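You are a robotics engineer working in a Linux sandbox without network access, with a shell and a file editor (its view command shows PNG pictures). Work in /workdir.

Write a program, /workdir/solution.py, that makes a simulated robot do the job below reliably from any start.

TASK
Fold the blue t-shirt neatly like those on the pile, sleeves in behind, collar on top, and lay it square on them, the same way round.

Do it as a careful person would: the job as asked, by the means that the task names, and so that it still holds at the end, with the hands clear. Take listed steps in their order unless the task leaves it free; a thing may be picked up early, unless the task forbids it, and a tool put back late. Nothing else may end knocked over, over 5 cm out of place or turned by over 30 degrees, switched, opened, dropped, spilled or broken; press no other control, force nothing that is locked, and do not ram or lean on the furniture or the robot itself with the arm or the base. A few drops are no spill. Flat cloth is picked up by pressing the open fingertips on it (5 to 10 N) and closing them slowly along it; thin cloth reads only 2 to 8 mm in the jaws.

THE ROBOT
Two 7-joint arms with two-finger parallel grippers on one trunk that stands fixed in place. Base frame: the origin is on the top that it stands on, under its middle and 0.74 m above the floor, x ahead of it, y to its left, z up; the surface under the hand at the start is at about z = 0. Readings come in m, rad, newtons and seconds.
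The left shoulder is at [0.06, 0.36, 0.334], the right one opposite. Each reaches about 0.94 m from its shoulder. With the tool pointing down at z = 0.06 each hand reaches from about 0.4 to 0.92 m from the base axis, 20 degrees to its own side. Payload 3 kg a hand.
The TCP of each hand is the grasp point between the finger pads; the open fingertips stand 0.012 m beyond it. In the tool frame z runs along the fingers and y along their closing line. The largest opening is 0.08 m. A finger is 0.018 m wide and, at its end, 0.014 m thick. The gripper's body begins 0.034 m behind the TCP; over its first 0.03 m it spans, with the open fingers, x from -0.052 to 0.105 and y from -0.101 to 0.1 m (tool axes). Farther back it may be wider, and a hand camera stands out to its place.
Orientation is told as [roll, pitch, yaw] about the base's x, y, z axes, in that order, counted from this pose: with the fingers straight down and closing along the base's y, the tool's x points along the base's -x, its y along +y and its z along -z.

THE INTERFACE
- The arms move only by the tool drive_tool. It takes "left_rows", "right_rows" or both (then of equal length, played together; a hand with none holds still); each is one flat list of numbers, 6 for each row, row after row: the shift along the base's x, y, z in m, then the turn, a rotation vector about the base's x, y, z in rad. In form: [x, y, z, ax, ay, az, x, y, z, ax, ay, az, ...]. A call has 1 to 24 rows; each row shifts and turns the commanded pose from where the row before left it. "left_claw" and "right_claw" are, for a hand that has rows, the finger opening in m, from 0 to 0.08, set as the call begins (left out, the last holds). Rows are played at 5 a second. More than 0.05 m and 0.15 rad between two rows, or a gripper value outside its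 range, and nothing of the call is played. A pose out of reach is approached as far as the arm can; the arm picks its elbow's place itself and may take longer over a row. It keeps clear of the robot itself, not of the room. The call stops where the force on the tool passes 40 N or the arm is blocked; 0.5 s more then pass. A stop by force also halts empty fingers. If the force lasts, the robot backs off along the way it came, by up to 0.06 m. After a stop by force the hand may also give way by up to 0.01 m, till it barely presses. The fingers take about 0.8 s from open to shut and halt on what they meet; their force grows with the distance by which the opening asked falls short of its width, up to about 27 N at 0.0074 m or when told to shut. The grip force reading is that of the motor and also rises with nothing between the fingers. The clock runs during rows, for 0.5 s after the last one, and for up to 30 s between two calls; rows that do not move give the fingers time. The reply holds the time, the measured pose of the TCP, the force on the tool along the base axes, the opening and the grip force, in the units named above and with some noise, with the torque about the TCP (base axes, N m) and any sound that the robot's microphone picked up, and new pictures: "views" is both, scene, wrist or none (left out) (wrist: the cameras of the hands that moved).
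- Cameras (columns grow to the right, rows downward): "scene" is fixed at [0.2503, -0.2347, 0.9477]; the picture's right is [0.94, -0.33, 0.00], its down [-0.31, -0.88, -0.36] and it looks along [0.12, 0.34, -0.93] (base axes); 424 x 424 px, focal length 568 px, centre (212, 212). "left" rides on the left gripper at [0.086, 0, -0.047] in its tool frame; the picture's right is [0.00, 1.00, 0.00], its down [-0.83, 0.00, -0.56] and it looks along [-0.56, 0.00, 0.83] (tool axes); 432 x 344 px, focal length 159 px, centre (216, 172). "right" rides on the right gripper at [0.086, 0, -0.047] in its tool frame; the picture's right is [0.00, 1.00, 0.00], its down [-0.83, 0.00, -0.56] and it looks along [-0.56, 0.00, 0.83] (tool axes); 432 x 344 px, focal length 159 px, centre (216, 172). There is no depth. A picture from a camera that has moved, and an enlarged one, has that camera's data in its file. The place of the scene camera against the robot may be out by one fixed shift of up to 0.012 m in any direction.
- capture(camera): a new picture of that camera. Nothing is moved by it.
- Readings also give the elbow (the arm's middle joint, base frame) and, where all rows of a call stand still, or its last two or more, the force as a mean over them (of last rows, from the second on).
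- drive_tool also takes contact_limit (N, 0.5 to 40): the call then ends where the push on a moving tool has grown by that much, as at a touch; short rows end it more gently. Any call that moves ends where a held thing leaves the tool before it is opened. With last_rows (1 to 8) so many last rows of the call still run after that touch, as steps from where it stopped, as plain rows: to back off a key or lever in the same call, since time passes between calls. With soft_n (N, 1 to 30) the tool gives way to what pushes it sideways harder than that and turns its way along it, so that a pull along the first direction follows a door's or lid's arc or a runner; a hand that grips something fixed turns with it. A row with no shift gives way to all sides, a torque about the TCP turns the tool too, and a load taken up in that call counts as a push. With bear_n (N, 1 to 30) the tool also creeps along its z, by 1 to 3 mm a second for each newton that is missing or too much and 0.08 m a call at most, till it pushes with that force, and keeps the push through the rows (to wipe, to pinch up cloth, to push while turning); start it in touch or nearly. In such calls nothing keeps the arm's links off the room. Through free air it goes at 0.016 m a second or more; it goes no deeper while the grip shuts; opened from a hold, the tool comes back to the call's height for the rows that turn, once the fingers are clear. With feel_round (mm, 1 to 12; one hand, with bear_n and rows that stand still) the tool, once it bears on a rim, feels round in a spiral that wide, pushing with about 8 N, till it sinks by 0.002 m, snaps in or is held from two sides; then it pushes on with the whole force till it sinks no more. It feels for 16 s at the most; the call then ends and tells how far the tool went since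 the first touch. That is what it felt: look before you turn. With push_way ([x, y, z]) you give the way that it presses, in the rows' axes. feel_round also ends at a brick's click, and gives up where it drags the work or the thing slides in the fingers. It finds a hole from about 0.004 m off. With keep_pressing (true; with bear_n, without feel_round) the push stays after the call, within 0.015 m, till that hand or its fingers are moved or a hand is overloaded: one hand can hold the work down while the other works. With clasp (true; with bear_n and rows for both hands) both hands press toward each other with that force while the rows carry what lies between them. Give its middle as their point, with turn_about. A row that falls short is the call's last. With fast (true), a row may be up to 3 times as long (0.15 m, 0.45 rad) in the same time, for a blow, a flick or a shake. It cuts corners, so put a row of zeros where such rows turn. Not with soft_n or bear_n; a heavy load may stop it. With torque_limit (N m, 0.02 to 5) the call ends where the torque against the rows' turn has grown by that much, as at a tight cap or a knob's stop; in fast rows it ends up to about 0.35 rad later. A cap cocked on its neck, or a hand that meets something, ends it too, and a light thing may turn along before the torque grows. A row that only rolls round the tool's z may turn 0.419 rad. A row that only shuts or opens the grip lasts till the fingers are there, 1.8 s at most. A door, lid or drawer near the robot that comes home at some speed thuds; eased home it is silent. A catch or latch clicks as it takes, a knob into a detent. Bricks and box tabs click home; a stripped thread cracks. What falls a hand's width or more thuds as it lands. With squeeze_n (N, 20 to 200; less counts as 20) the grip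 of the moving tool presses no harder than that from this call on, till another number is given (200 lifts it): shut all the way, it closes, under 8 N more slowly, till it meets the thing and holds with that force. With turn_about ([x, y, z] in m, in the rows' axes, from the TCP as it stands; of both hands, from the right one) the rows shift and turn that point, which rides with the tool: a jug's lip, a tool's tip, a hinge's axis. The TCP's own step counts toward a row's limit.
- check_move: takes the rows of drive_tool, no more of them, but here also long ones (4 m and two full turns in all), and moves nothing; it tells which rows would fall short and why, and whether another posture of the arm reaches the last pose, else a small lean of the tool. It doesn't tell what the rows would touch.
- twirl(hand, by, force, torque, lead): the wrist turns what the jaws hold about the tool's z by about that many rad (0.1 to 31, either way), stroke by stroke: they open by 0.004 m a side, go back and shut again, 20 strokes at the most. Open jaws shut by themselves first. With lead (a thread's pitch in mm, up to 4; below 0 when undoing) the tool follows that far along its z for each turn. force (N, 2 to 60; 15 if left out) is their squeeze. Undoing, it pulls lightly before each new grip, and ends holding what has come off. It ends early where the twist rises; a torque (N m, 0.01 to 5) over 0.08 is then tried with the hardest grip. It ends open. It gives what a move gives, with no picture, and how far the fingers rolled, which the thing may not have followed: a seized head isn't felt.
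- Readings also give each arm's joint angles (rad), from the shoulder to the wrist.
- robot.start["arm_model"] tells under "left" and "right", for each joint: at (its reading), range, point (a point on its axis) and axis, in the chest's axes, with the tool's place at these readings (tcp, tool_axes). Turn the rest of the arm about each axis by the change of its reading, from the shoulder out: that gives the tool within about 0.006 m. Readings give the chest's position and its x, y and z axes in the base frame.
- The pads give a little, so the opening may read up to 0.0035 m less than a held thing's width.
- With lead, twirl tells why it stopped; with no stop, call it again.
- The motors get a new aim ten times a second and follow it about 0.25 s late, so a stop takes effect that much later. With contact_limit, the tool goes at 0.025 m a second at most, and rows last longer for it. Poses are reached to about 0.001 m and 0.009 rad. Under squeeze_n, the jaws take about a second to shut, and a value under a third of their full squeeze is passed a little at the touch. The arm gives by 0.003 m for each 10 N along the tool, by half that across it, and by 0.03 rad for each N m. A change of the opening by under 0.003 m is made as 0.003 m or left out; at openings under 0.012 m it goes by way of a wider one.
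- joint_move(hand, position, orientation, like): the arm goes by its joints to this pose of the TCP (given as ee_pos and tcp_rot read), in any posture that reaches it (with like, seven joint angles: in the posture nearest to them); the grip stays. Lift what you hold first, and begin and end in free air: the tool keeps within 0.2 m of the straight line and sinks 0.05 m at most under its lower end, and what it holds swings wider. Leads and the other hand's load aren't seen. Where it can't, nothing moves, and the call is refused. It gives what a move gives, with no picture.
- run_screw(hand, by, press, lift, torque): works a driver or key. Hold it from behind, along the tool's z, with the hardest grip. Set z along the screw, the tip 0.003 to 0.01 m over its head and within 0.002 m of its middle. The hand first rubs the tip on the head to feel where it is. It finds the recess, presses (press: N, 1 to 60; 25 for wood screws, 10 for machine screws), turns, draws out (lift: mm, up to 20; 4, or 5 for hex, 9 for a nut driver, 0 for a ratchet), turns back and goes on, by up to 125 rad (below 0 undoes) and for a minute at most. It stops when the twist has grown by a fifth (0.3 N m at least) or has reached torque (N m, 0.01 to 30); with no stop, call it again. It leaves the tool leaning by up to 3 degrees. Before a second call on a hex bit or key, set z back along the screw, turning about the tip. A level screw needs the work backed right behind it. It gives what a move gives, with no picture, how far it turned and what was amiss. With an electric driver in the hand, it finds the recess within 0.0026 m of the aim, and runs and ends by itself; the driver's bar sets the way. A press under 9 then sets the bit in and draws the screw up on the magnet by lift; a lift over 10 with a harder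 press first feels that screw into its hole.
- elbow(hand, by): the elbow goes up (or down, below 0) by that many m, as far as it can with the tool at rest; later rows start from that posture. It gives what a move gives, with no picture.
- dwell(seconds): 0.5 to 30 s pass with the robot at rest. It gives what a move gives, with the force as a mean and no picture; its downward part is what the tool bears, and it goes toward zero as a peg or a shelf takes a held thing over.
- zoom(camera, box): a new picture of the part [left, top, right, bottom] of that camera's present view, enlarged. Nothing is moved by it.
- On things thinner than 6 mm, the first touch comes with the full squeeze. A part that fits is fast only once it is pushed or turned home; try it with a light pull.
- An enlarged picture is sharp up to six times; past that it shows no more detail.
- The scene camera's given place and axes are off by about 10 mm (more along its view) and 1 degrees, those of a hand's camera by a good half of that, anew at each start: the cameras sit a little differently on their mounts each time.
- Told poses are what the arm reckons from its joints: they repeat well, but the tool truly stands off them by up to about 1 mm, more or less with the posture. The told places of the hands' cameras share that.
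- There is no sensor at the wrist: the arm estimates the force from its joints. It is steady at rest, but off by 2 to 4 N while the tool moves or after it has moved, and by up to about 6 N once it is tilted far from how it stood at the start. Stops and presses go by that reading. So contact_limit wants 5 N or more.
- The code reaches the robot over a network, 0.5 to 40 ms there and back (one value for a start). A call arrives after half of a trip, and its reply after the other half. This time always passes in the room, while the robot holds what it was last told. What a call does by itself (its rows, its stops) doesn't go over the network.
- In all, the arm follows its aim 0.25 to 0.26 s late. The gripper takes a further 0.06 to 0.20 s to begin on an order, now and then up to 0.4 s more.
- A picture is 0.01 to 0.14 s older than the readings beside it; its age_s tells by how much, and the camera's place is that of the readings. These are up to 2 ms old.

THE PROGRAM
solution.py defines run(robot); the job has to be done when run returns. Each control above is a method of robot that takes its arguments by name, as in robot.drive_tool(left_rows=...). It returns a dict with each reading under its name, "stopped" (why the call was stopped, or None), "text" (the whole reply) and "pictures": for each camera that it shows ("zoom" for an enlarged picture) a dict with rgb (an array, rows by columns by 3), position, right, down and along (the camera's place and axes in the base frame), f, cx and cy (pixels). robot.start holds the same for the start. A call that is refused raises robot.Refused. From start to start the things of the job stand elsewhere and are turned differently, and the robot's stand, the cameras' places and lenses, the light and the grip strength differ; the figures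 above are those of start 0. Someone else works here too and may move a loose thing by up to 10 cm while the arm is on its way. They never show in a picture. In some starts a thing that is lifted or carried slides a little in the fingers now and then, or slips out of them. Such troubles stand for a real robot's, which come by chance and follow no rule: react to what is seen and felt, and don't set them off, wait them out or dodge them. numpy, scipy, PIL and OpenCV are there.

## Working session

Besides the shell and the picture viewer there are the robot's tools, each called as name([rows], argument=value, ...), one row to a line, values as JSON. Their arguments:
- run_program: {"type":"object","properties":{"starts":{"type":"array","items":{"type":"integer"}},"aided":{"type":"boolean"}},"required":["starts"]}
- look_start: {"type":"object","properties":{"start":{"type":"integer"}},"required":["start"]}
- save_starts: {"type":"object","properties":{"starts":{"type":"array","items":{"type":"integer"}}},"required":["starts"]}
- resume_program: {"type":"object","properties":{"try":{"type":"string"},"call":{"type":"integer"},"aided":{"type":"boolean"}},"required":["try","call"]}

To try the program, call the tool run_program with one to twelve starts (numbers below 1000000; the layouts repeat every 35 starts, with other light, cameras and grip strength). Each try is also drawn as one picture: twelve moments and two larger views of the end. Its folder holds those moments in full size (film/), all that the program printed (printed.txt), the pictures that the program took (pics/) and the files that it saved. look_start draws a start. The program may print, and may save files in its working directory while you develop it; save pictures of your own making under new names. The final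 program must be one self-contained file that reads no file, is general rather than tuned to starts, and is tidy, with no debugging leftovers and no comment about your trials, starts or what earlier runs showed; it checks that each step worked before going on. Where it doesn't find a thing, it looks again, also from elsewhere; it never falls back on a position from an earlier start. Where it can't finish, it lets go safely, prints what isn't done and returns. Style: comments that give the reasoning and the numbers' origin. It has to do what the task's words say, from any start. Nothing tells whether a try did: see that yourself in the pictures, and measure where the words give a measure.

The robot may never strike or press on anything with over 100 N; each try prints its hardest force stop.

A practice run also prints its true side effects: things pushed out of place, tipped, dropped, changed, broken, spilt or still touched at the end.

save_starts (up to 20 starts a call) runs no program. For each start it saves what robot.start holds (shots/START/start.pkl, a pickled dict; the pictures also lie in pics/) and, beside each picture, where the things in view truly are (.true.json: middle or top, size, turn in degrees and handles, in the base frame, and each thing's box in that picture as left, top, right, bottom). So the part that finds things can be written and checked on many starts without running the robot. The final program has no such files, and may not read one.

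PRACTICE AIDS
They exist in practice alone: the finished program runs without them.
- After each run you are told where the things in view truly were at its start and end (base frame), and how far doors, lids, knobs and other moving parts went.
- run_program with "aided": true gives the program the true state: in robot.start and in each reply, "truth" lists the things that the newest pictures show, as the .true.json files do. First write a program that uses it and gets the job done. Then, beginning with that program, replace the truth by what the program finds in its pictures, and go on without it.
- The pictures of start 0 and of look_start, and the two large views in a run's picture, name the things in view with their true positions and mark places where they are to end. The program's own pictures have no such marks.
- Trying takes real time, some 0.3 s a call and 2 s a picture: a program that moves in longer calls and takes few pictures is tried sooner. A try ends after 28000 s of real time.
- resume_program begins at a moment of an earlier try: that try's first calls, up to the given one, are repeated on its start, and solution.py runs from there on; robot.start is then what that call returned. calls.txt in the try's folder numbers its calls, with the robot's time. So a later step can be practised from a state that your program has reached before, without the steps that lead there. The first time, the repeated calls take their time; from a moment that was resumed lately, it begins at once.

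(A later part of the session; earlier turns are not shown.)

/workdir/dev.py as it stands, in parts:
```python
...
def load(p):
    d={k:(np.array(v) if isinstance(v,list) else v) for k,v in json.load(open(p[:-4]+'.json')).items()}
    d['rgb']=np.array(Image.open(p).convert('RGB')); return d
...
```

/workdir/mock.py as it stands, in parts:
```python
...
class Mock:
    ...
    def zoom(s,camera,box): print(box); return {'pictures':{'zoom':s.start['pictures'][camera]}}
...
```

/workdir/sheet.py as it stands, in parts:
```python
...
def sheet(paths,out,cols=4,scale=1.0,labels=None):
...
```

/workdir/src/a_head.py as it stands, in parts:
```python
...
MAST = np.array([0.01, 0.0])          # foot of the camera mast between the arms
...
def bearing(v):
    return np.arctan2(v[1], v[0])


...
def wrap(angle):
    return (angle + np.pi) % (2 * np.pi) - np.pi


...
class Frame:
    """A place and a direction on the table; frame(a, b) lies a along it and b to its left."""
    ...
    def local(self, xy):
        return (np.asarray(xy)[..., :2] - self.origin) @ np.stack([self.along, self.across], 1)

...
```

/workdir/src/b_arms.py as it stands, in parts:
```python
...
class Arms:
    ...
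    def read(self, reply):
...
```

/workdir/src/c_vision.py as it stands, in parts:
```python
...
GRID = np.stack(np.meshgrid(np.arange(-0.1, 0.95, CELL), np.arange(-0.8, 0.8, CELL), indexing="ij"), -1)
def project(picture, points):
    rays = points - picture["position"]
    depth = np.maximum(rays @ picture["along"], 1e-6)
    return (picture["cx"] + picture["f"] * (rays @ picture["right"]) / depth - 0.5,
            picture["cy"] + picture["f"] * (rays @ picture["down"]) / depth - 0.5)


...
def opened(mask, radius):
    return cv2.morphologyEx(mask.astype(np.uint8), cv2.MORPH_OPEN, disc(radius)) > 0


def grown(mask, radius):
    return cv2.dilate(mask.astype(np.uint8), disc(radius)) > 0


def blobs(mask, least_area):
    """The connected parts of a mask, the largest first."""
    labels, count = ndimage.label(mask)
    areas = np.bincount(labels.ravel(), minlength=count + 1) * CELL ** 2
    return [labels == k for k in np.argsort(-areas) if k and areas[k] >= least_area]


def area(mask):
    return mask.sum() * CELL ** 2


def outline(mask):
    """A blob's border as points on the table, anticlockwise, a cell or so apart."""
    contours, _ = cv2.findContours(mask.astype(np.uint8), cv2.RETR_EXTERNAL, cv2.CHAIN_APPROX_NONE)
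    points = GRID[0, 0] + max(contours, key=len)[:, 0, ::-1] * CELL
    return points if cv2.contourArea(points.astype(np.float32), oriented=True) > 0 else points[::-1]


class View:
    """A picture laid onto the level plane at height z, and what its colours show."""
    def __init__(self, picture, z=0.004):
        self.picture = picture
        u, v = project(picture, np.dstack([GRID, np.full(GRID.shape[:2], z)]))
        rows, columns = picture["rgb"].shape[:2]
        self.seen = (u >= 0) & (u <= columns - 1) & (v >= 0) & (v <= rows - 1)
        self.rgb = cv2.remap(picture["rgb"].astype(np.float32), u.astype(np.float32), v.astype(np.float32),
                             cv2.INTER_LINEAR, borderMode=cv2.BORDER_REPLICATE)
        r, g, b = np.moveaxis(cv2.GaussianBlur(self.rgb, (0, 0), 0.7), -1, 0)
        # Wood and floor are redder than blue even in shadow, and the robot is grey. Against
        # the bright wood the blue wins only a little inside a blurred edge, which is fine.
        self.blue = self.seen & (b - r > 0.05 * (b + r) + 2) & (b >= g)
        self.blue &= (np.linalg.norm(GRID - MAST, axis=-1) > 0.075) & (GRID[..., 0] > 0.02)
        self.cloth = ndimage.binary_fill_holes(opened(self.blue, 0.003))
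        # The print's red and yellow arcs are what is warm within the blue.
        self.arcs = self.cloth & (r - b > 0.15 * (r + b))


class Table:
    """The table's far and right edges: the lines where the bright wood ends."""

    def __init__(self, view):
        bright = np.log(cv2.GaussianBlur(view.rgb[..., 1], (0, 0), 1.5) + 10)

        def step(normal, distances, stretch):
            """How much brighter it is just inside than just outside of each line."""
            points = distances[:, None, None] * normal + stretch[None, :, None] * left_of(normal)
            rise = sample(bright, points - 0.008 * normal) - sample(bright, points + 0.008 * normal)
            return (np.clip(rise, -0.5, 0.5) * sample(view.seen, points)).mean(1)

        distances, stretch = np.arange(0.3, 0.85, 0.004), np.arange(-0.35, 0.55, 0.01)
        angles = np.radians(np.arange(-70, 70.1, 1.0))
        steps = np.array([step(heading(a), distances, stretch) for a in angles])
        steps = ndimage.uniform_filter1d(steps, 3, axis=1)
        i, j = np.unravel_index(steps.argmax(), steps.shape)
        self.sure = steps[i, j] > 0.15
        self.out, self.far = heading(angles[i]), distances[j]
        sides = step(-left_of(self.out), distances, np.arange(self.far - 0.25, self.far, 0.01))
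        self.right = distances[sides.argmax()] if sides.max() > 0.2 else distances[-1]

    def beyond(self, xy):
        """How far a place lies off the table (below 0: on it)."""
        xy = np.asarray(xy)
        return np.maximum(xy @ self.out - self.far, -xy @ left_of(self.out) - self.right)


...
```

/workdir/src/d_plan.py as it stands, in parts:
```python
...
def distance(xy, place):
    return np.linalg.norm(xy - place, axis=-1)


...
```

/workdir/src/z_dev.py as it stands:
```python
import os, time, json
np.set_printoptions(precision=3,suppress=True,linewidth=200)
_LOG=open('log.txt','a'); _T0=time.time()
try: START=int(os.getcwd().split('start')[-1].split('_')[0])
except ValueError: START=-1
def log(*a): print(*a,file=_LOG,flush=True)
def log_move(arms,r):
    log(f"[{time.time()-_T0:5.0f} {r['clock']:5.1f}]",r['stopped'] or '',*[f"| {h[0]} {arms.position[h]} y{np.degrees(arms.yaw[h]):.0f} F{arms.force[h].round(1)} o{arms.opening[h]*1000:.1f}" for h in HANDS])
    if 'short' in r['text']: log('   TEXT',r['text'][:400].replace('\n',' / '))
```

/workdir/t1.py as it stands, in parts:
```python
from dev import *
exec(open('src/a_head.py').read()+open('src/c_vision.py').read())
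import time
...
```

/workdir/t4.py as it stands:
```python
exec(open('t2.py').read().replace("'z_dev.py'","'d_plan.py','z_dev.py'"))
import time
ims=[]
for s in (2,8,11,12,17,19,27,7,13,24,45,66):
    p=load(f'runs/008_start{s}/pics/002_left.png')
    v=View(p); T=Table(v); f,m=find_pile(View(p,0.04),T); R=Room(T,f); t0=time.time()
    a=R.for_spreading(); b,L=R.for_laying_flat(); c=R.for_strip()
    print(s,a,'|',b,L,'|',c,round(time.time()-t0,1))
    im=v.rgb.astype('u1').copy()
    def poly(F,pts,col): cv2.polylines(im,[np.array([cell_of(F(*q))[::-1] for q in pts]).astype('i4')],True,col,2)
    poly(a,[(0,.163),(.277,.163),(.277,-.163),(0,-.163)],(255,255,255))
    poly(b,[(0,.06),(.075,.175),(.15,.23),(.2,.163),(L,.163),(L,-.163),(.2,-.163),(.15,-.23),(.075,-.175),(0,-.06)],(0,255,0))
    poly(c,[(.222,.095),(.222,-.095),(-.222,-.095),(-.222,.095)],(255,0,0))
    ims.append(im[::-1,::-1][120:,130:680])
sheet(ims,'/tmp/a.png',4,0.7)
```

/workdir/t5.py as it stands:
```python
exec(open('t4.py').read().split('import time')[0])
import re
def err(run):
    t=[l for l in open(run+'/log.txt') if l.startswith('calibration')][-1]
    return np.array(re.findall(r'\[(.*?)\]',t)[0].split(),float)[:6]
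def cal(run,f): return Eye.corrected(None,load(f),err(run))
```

```bash
cd /workdir; python3 -c "
import json
L=json.load(open('layouts.json'))
for k,v in (L.items() if isinstance(L,dict) else enumerate(L)): print(k,v)
" | cut -c1-150
```

```text
0 {'pile': [0.382, 0.271, 0.15707963267948966], 'heap': [0.331, -0.024], 'neck': [0.239, -0.029]}
1 {'pile': [0.384, 0.317, 0.47123889803846897], 'heap': [0.404, -0.038], 'neck': [0.321, 0.002]}
2 {'pile': [0.549, 0.193, -0.8377580409572782], 'heap': [0.253, 0.055], 'neck': [0.23, 0.145]}
3 {'pile': [0.411, 0.35, 0.06981317007977318], 'heap': [0.28, 0.098], 'neck': [0.189, 0.109]}
4 {'pile': [0.438, 0.498, -0.05235987755982989], 'heap': [0.381, 0.13], 'neck': [0.289, 0.13]}
5 {'pile': [0.473, 0.316, 0.017453292519943295], 'heap': [0.341, 0.055], 'neck': [0.265, 0.107]}
6 {'pile': [0.381, 0.334, -0.17453292519943295], 'heap': [0.368, -0.027], 'neck': [0.276, -0.024]}
7 {'pile': [0.387, 0.145, 0.20943951023931956], 'heap': [0.391, -0.215], 'neck': [0.301, -0.193]}
8 {'pile': [0.541, 0.245, -0.3665191429188092], 'heap': [0.223, 0.094], 'neck': [0.164, 0.165]}
9 {'pile': [0.351, 0.39, 0.10471975511965978], 'heap': [0.359, 0.08], 'neck': [0.276, 0.12]}
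10 {'pile': [0.426, 0.332, 0.19198621771937624], 'heap': [0.403, 0.07], 'neck': [0.317, 0.102]}
11 {'pile': [0.518, 0.234, -1.117010721276371], 'heap': [0.26, 0.076], 'neck': [0.209, 0.153]}
12 {'pile': [0.596, 0.249, -0.5410520681182421], 'heap': [0.281, 0.046], 'neck': [0.211, 0.106]}
14 {'pile': [0.384, 0.397, -0.06981317007977318], 'heap': [0.27, -0.035], 'neck': [0.181, -0.009]}
15 {'pile': [0.442, 0.394, 0.29670597283903605], 'heap': [0.401, 0.062], 'neck': [0.328, 0.118]}
16 {'pile': [0.428, 0.435, -0.24434609527920614], 'heap': [0.332, 0.039], 'neck': [0.259, 0.096]}
17 {'pile': [0.502, 0.227, -0.8377580409572782], 'heap': [0.255, 0.08], 'neck': [0.18, 0.133]}
18 {'pile': [0.398, 0.467, 0.2792526803190927], 'heap': [0.307, 0.127], 'neck': [0.224, 0.165]}
19 {'pile': [0.583, 0.197, -0.5759586531581288], 'heap': [0.333, 0.074], 'neck': [0.26, 0.13]}
20 {'pile': [0.405, 0.317, 0.17453292519943295], 'heap': [0.407, 0.053], 'neck': [0.326, 0.097]}
21 {'pile': [0.392, 0.43, 0.4363323129985824], 'heap': [0.384, 0.085], 'neck': [0.293, 0.099]}
22 {'pile': [0.387, 0.376, -0.33161255787892263], 'heap': [0.409, 0.003], 'neck': [0.324, 0.038]}
23 {'pile': [0.443, 0.474, -0.22689280275926285], 'heap': [0.313, 0.173], 'neck': [0.222, 0.184]}
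24 {'pile': [0.4, 0.237, 0.24434609527920614], 'heap': [0.333, -0.043], 'neck': [0.242, -0.058]}
25 {'pile': [0.377, 0.465, 0.05235987755982989], 'heap': [0.338, 0.008], 'neck': [0.253, 0.041]}
26 {'pile': [0.383, 0.373, -0.17453292519943295], 'heap': [0.403, 0.012], 'neck': [0.312, 0.024]}
27 {'pile': [0.54, 0.186, -0.7155849933176751], 'heap': [0.258, 0.054], 'neck': [0.241, 0.144]}
28 {'pile': [0.376, 0.408, -0.4363323129985824], 'heap': [0.344, 0.121], 'neck': [0.253, 0.135]}
29 {'pile': [0.389, 0.331, 0.5585053606381855], 'heap': [0.404, 0.042], 'neck': [0.314, 0.064]}
30 {'pile': [0.443, 0.275, -0.05235987755982989], 'heap': [0.417, -0.017], 'neck': [0.326, -0.006]}
31 {'pile': [0.349, 0.367, 0.22689280275926285], 'heap': [0.272, 0.097], 'neck': [0.18, 0.101]}
32 {'pile': [0.41, 0.375, -0.4363323129985824], 'heap': [0.385, 0.039], 'neck': [0.301, 0.077]}
33 {'pile': [0.426, 0.365, -0.5410520681182421], 'heap': [0.413, 0.045], 'neck': [0.325, 0.071]}
34 {'pile': [0.387, 0.375, -0.08726646259971647], 'heap': [0.4, 0.01], 'neck': [0.318, 0.052]}
```

```bash
cd /workdir; cat t2.py t6.py; cat > t7.py <<'EOF'
exec(open('t5.py').read())
ims=[]
for s in (5,30,10,15,33,20,24,19,12,2,16,26):
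    run=f'runs/009_start{s}'; f=sorted(glob.glob(run+'/pics/*zoom.png'))[5]
    rgb=load(f)['rgb'].astype('f4'); r,g,b=np.moveaxis(cv2.GaussianBlur(rgb,(0,0),1),-1,0)
    q=(b-r)/(b+r+8)
    print(s,np.percentile(q,[2,20,50,70,75,80,85,90,98]).round(2))
    ims.append(np.clip(128+q[...,None]*400*np.array([-1,0,1]),0,255).astype('u1'))
sheet(ims,'/tmp/a.png',4,0.7)
EOF
python3 t7.py | tail -12
```

```text
from dev import *
import os; os.chdir('/tmp')
exec(''.join(open('/workdir/src/'+f).read() for f in('a_head.py','b_arms.py','c_vision.py','z_dev.py'))); os.chdir('/workdir')
exec(open('t5.py').read())
L=json.load(open('layouts.json')); ims=[]
for s in (5,30,10,15,33,20,24,19,12,2,16,26):
    run=f'runs/009_start{s}'; p=cal(run,sorted(glob.glob(run+'/pics/*zoom.png'))[5]); c=np.array(L[str(s)]['heap']); H=Frame(c,bearing(np.array(L[str(s)]['neck'])-c))
    a,b=np.meshgrid(np.arange(.16,-.16,-.001),np.arange(.16,-.16,-.001),indexing='ij'); P=H(a,0*a)+np.multiply.outer(b,H.across)
    u,v=project(p,np.dstack([P,0*a+.004])); im=cv2.remap(p['rgb'],u.astype('f4'),v.astype('f4'),1); im=(255*(im/255.)**.6).astype('u1')
    w=View(p); m=[k for k in blobs(opened(w.cloth,.005),.015) if distance(GRID[k].mean(0),c)<.1][0]
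    for q in H.local(outline(m)): im[int((.16-q[0])*1000),int((.16-q[1])*1000)]=(0,255,0)
    for q in((.078,-.079),(-.107,.053)): cv2.circle(im,(int((.16-q[1])*1000),int((.16-q[0])*1000)),3,(255,0,0),-1)
    ims.append(im)
sheet(ims,'/tmp/b.png',4,1.2)
5 [-0.36 -0.31 -0.23 -0.19 -0.17  0.02  0.19  0.25  0.29]
30 [-0.32 -0.27 -0.2  -0.17 -0.15 -0.12  0.17  0.27  0.32]
10 [-0.37 -0.25 -0.19 -0.12 -0.09  0.2   0.31  0.34  0.38]
15 [-0.4  -0.36 -0.31 -0.29 -0.28 -0.27  0.04  0.19  0.31]
33 [-0.36 -0.3  -0.24 -0.21 -0.2  -0.18  0.09  0.22  0.28]
20 [-0.27 -0.22 -0.17 -0.13 -0.12  0.2   0.34  0.37  0.44]
24 [-0.38 -0.32 -0.26 -0.2  -0.19  0.01  0.18  0.24  0.28]
19 [-0.44 -0.28 -0.22 -0.2  -0.19  0.02  0.16  0.24  0.34]
12 [-0.37 -0.28 -0.22 -0.19 -0.17 -0.15  0.15  0.29  0.41]
2 [-0.33 -0.26 -0.21 -0.17 -0.15 -0.12  0.17  0.28  0.38]
16 [-0.34 -0.27 -0.18 -0.14 -0.13 -0.12  0.12  0.24  0.31]
26 [-0.27 -0.23 -0.17 -0.14 -0.12 -0.11  0.17  0.34  0.44]
```

View /tmp/a.png

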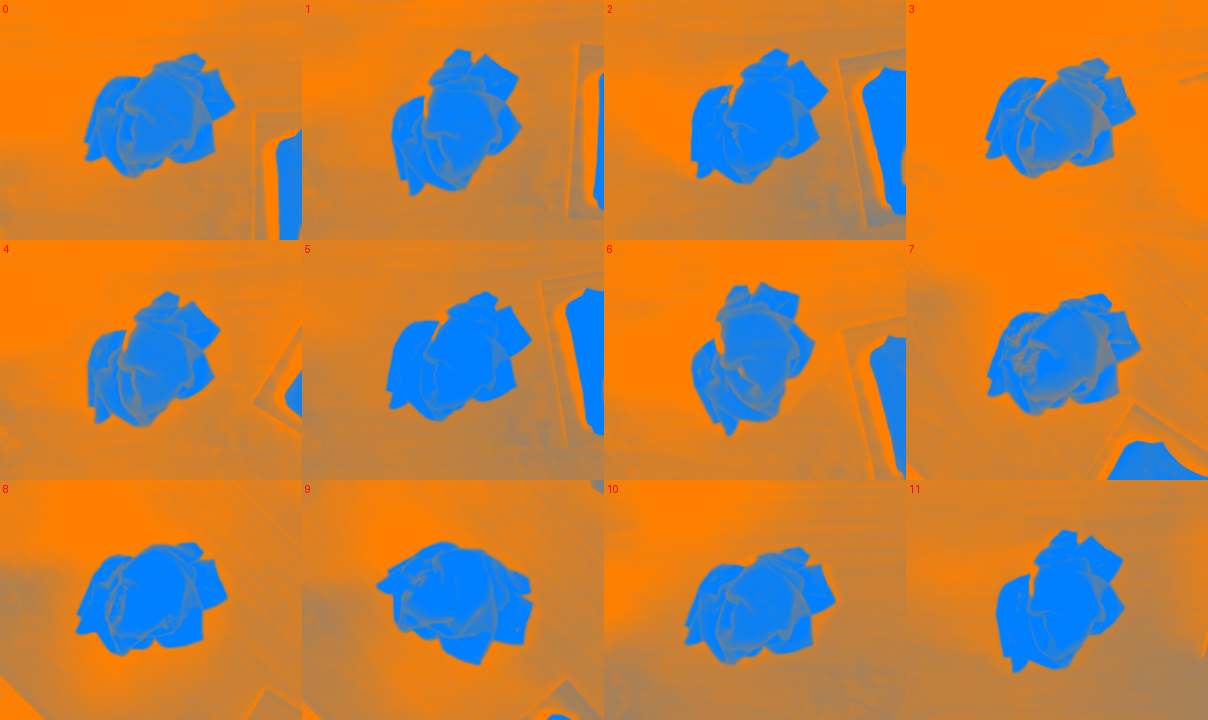

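```bash
cd /workdir; python3 - <<'EOF'
import re
s=open('src/c_vision.py').read()
a=s.index("        # Wood and floor are redder"); b=s.index("class Table")
s=s[:a]+'''        # Blue against red reads 0.15 to 0.45 on the cloth, in light and shadow alike, and below -0.08 on
        # wood and floor. The grey robot and the cloth's blurred rim both read about 0, so such a
        # reading counts only right beside true blue.
        blueness = (b - r) / (b + r + 8)
        room = self.seen & (np.linalg.norm(GRID - MAST, axis=-1) > 0.075) & (GRID[..., 0] > 0.02)
        sure = opened(room & (blueness > 0.11) & (b > 0.9 * g), 0.002)
        self.cloth = ndimage.binary_fill_holes(room & grown(sure, 0.006) & (blueness > -0.03))
        # The print's red and yellow arcs are what is warm within the blue.
        self.arcs = self.cloth & (blueness < -0.15)


'''+s[b:]
open('src/c_vision.py','w').write(s)
EOF
cat > t6.py <<'EOF'
exec(open('t5.py').read())
L=json.load(open('layouts.json')); ims=[]
for s in (5,30,10,15,33,20,24,19,12,2,16,26):
    run=f'runs/009_start{s}'; p=cal(run,sorted(glob.glob(run+'/pics/*zoom.png'))[5]); c=np.array(L[str(s)]['heap']); H=Frame(c,bearing(np.array(L[str(s)]['neck'])-c))
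    w=View(p); m=[k for k in blobs(opened(w.cloth,.003),.015) if distance(GRID[k].mean(0),c)<.1][0]
    P=outline(m); D=distance(P[:,None],P[None]); i,j=np.unravel_index(D.argmax(),D.shape)
    A,B=sorted([P[i],P[j]],key=lambda q:-q[1])
    D2=np.where((distance(P,A)[:,None]>.03)&(distance(P,B)[:,None]>.03)|((distance(P,A)[None]>.03)&(distance(P,B)[None]>.03)),D,0)
    def inner(q,r=.025): return GRID[m&(distance(GRID,q)<r)].mean(0)
    print(s,H.local(A),H.local(B),D.max().round(3),'rival',D2.max().round(3),'inner',H.local(inner(A)),H.local(inner(B)),'dir',np.degrees([wrap(bearing(A-inner(A,.04))-H.angle),wrap(bearing(B-inner(B,.04))-H.angle)]).round(), area(m).round(4))
    a,b=np.meshgrid(np.arange(.16,-.16,-.001),np.arange(.16,-.16,-.001),indexing='ij'); Q=H(a,0*a)+np.multiply.outer(b,H.across)
    u,v=project(p,np.dstack([Q,0*a+.004])); im=cv2.remap(p['rgb'],u.astype('f4'),v.astype('f4'),1); im=(255*(im/255.)**.6).astype('u1')
    for q in H.local(P): im[int((.16-q[0])*1000),int((.16-q[1])*1000)]=(0,255,0)
    for q in((.076,-.077),(-.105,.055)): cv2.circle(im,(int((.16-q[1])*1000),int((.16-q[0])*1000)),3,(255,0,0),-1)
    ims.append(im)
sheet([ims[k] for k in (1,3,7)],'/tmp/b.png',3,1.4)
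EOF
python3 t6.py | tail -12
```

```text
5 [ 0.116 -0.036] [-0.113  0.057] 0.247 rival 0.246 inner [ 0.102 -0.036] [-0.099  0.053] dir [-15. 170.] 0.0295
30 [ 0.088 -0.087] [-0.113  0.058] 0.248 rival 0.246 inner [ 0.081 -0.076] [-0.1    0.052] dir [-62. 166.] 0.0294
10 [ 0.087 -0.087] [-0.114  0.056] 0.246 rival 0.246 inner [ 0.08  -0.076] [-0.101  0.051] dir [-63. 167.] 0.0296
15 [ 0.113 -0.037] [-0.114  0.059] 0.246 rival 0.246 inner [ 0.099 -0.037] [-0.101  0.054] dir [-16. 170.] 0.029
33 [ 0.085 -0.086] [-0.114  0.059] 0.247 rival 0.246 inner [ 0.079 -0.074] [-0.101  0.055] dir [-64. 169.] 0.029
20 [ 0.088 -0.088] [-0.115  0.059] 0.25 rival 0.249 inner [ 0.081 -0.076] [-0.102  0.054] dir [-64. 168.] 0.0303
24 [ 0.091 -0.081] [-0.113  0.056] 0.246 rival 0.246 inner [ 0.083 -0.071] [-0.099  0.053] dir [-57. 171.] 0.0288
19 [ 0.088 -0.086] [-0.115  0.056] 0.247 rival 0.247 inner [ 0.081 -0.075] [-0.101  0.053] dir [-64. 172.] 0.0301
12 [ 0.116 -0.032] [-0.114  0.058] 0.247 rival 0.246 inner [ 0.102 -0.032] [-0.101  0.054] dir [-14. 170.] 0.0305
2 [ 0.088 -0.081] [-0.113  0.063] 0.247 rival 0.247 inner [ 0.079 -0.071] [-0.1    0.058] dir [-59. 165.] 0.0309
16 [ 0.089 -0.081] [-0.115  0.059] 0.247 rival 0.247 inner [ 0.081 -0.071] [-0.101  0.055] dir [-60. 170.] 0.0297
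26 [ 0.087 -0.087] [-0.116  0.059] 0.25 rival 0.249 inner [ 0.08  -0.076] [-0.103  0.054] dir [-61. 166.] 0.0303
```

View /tmp/b.png

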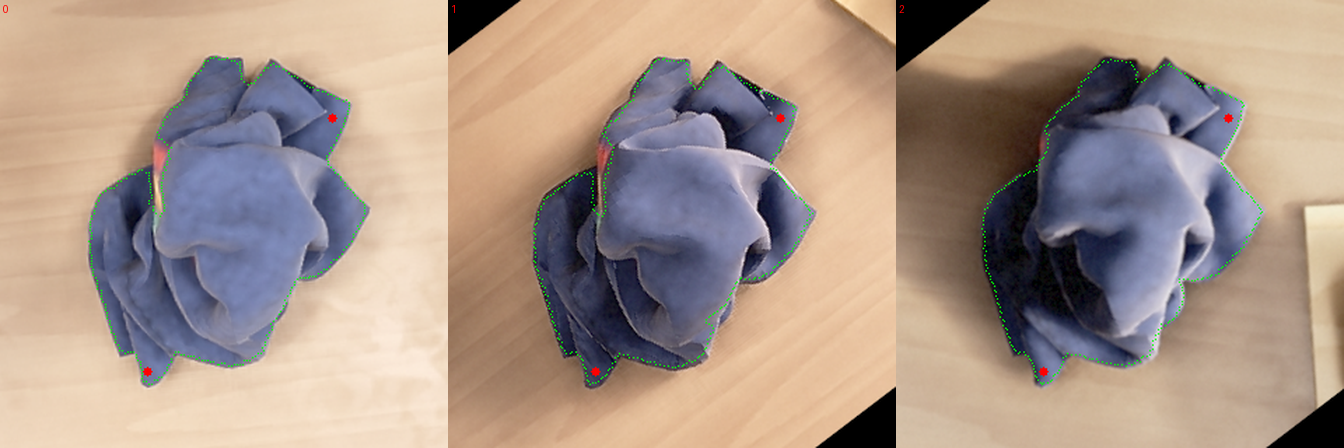

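```bash
cd /workdir; python3 t4.py
```

```text
2 (0.210, 0.000) at 25 deg | (0.140, 0.010) at 15 deg 0.33 | (0.300, -0.080) at 55 deg 0.7
8 (0.220, 0.000) at 25 deg | (0.130, 0.020) at 15 deg 0.33 | (0.300, -0.060) at 60 deg 0.7
11 (0.210, 0.000) at 25 deg | (0.130, 0.010) at 15 deg 0.33 | (0.300, -0.080) at 55 deg 0.7
12 (0.250, 0.010) at 30 deg | (0.140, 0.030) at 15 deg 0.37 | (0.320, -0.050) at 60 deg 0.7
17 (0.200, 0.000) at 25 deg | (0.130, 0.020) at 20 deg 0.33 | (0.280, -0.070) at 60 deg 0.7
19 (0.220, -0.020) at 15 deg | (0.130, 0.020) at 10 deg 0.37 | (0.350, -0.100) at 50 deg 0.7
27 (0.180, -0.010) at 20 deg | (0.130, 0.010) at 15 deg 0.33 | (0.280, -0.080) at 60 deg 0.7
7 (0.300, -0.250) at 5 deg | (0.240, -0.210) at 15 deg 0.33 | (0.440, -0.260) at 80 deg 0.7
13 (0.230, -0.050) at 10 deg | (0.130, -0.020) at -10 deg 0.37 | (0.310, -0.070) at 60 deg 0.7
24 (0.310, -0.280) at 0 deg | (0.140, -0.030) at 0 deg 0.44 | (0.380, -0.130) at 45 deg 0.7
45 (0.290, -0.050) at 0 deg | (0.150, -0.020) at -5 deg 0.44 | (0.370, -0.080) at 55 deg 0.7
66 (0.260, -0.040) at 5 deg | (0.170, -0.020) at -10 deg 0.37 | (0.340, -0.070) at 60 deg 0.7
```

View /tmp/a.png

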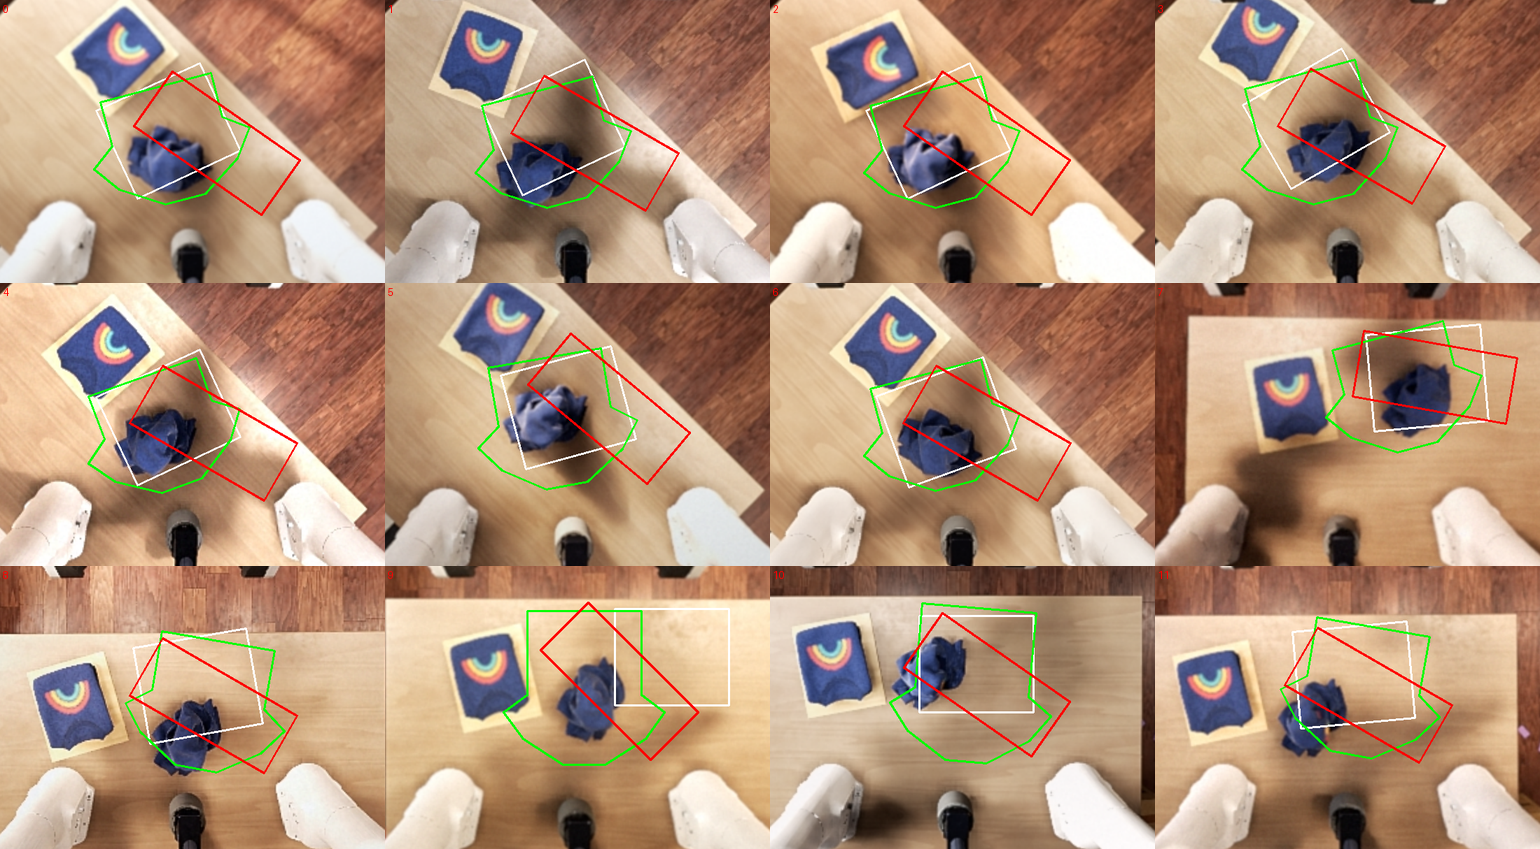

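```bash
cd /workdir; for s in 30 15 20 19 2 16; do grep "stopped in" runs/009_start$s/log.txt | head -1 | sed 's/.*measured one//'; done; cat runs/009_start30/printed.txt | head; tail -3 runs/009_start30/calls.txt | cut -c1-300; cat src/exp3.py | sed -n 1,68p | grep -n "lay\|path\|shut\|down" | cut -c1-260
```

```text
 | l [0.351 0.069 0.017] y-7 F[ 1.3 -0.6  3.4] o2.4 | r [ 0.518 -0.083  0.013] y173 F[-1.3 -2.   0.3] o2.7
 | l [0.388 0.171 0.018] y-38 F[ 1.3 -0.8  2.7] o5.4 | r [ 0.454 -0.045  0.013] y143 F[-0.2  0.3  1.7] o3.1
 | l [0.377 0.159 0.018] y-29 F[0.9 1.2 4.2] o2.2 | r [ 0.475 -0.045  0.012] y151 F[-0.5 -2.3  2.3] o19.3
 | l [0.494 0.002 0.016] y-166 F[-1.  -0.4  3.7] o39.9 | r [ 0.186 -0.074  0.016] y14 F[ 0.6 -0.3  0. ] o39.9
 | l [0.31  0.149 0.017] y-76 F[-2.   0.6  4.6] o2.2 | r [ 0.227 -0.063  0.012] y105 F[-0.4  0.1  1.1] o18.2
 | l [0.32  0.147 0.018] y-38 F[ 0.2 -0.7  3.1] o2.4 | r [ 0.384 -0.068  0.012] y142 F[ 0.4  0.1 -2. ] o3.2
TROUBLE stopped in row 1 (right hand): the force on the tool passed its limit at 40 N (the readings are from after the stop); the commanded pose is now the measured one
22 20.3 s drive_tool
23 20.4 s capture
24 20.4 s capture
30:    g.still(HANDS,1,{h:0 for h in HANDS},'shut')
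32:    path=[np.array([x,yc,z]) for x,z in((0.27,0.40),(0.27,0.27),(0.53,0.05),(0.55,0.025))]
33:    g.move(left=[(m0+e*0.14+Z*0.22,None)]+[(p+Y*half,rot(-np.pi/2)) for p in path],right=[(m0-e*0.14+Z*0.22,None)]+[(p-Y*half,rot(np.pi/2)) for p in path],step=0.06,turn=0.3,tag='lift+lay')
50:    g.still(HANDS,1,{h:0 for h in HANDS},'shut')
57:        path=[np.array([x,yc,z]) for x,z in((0.62,0.43),(0.3,0.1),(0.2,0.035))]
58:        g.move(**{h:[(p+Y*half*sg[h],lean(sg[h]*(-np.pi/2 if k<2 else -1.0),[0,0.3,0.4][k])) for k,p in enumerate(path)] for h in HANDS},tag='lay')
65:        path=[np.array([x,yc,z]) for x,z in((0.2,0.47),(0.2,0.40),(0.5,0.08),(0.58,0.03))]
66:        g.move(**{h:[(p+Y*half*sg[h],None) for k,p in enumerate(path)] for h in HANDS},tag='lay')
```

```bash
cd /workdir; sed -n '50,58p;76,85p' runs/009_start12/calls.txt | tr '\n' ';'; echo; for r in runs/009_start{5,10,33,24,26,19} ; do awk -v r=$r '/^\[/{gsub(/[\[\]]/," "); t=$2; if(t-p>3.9) print r,p,t,$0; p=t}' $r/log.txt | cut -c1-170; done
```

```text
50 67.1 s drive_tool;51 67.1 s capture;52 67.2 s capture;53 69.5 s drive_tool;54 69.5 s capture;55 69.6 s capture;56 72.5 s drive_tool;57 72.6 s capture;58 72.6 s capture;76 102.5 s drive_tool;77 102.6 s capture;78 102.6 s capture;79 103.7 s drive_tool;80 104.9 s drive_tool;81 108.3 s drive_tool;82 108.3 s capture;83 108.3 s capture;
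runs/009_start5 20.2 24.1    241  24.1   | l  0.485 0.167 0.085  y-90 F -0.3 -1.   0.5  o4.6 | r   0.484 -0.267  0.085  y90 F -0.9  1.   0.7  o2.7
runs/009_start10 21.2 25.5    337  25.5   | l  0.535 0.167 0.034  y-90 F -0.7 -0.3 -1.3  o4.8 | r   0.535 -0.267  0.035  y90 F  0.7 -0.6 -0.4  o2.6
runs/009_start33 21.4 26.1    278  26.1   | l  0.486 0.168 0.084  y-90 F  0.3  1.  -0.2  o4.7 | r   0.486 -0.267  0.086  y90 F -0.5 -0.4  0.   o2.5
runs/009_start24 21.9 26.2    350  26.2   | l   0.555 -0.064  0.036  y-90 F -0.2 -1.7  0.6  o4.6 | r   0.555 -0.498  0.035  y90 F 0.1 0.8 0.1  o2.4
runs/009_start26 21.1 25.3    316  25.3   | l  0.535 0.167 0.035  y-90 F 0.5 0.7 0.4  o4.4 | r   0.535 -0.267  0.036  y90 F -0.3  0.1  1.8  o2.6
runs/009_start19 22.0 27.4    353  27.4   | l  0.396 0.268 0.035  y-70 F -0.9 -0.4 -0.8  o2.1 | r   0.545 -0.14   0.035  y110 F -0.7  1.1 -0.3  o2.7
runs/009_start19 38.6 44.1    498  44.1   | l  0.206 0.049 0.015  y-21 F -1.2  0.7  8.4  o3.0 | r   0.308 -0.184  0.015  y69 F -0.8  1.   3.3  o3.3
runs/009_start19 56.3 61.6    676  61.6   | l  0.494 0.002 0.07   y-166 F  0.4  1.  -0.3  o39.9 | r   0.187 -0.074  0.069  y14 F -0.8  1.   1.2  o39.9
```

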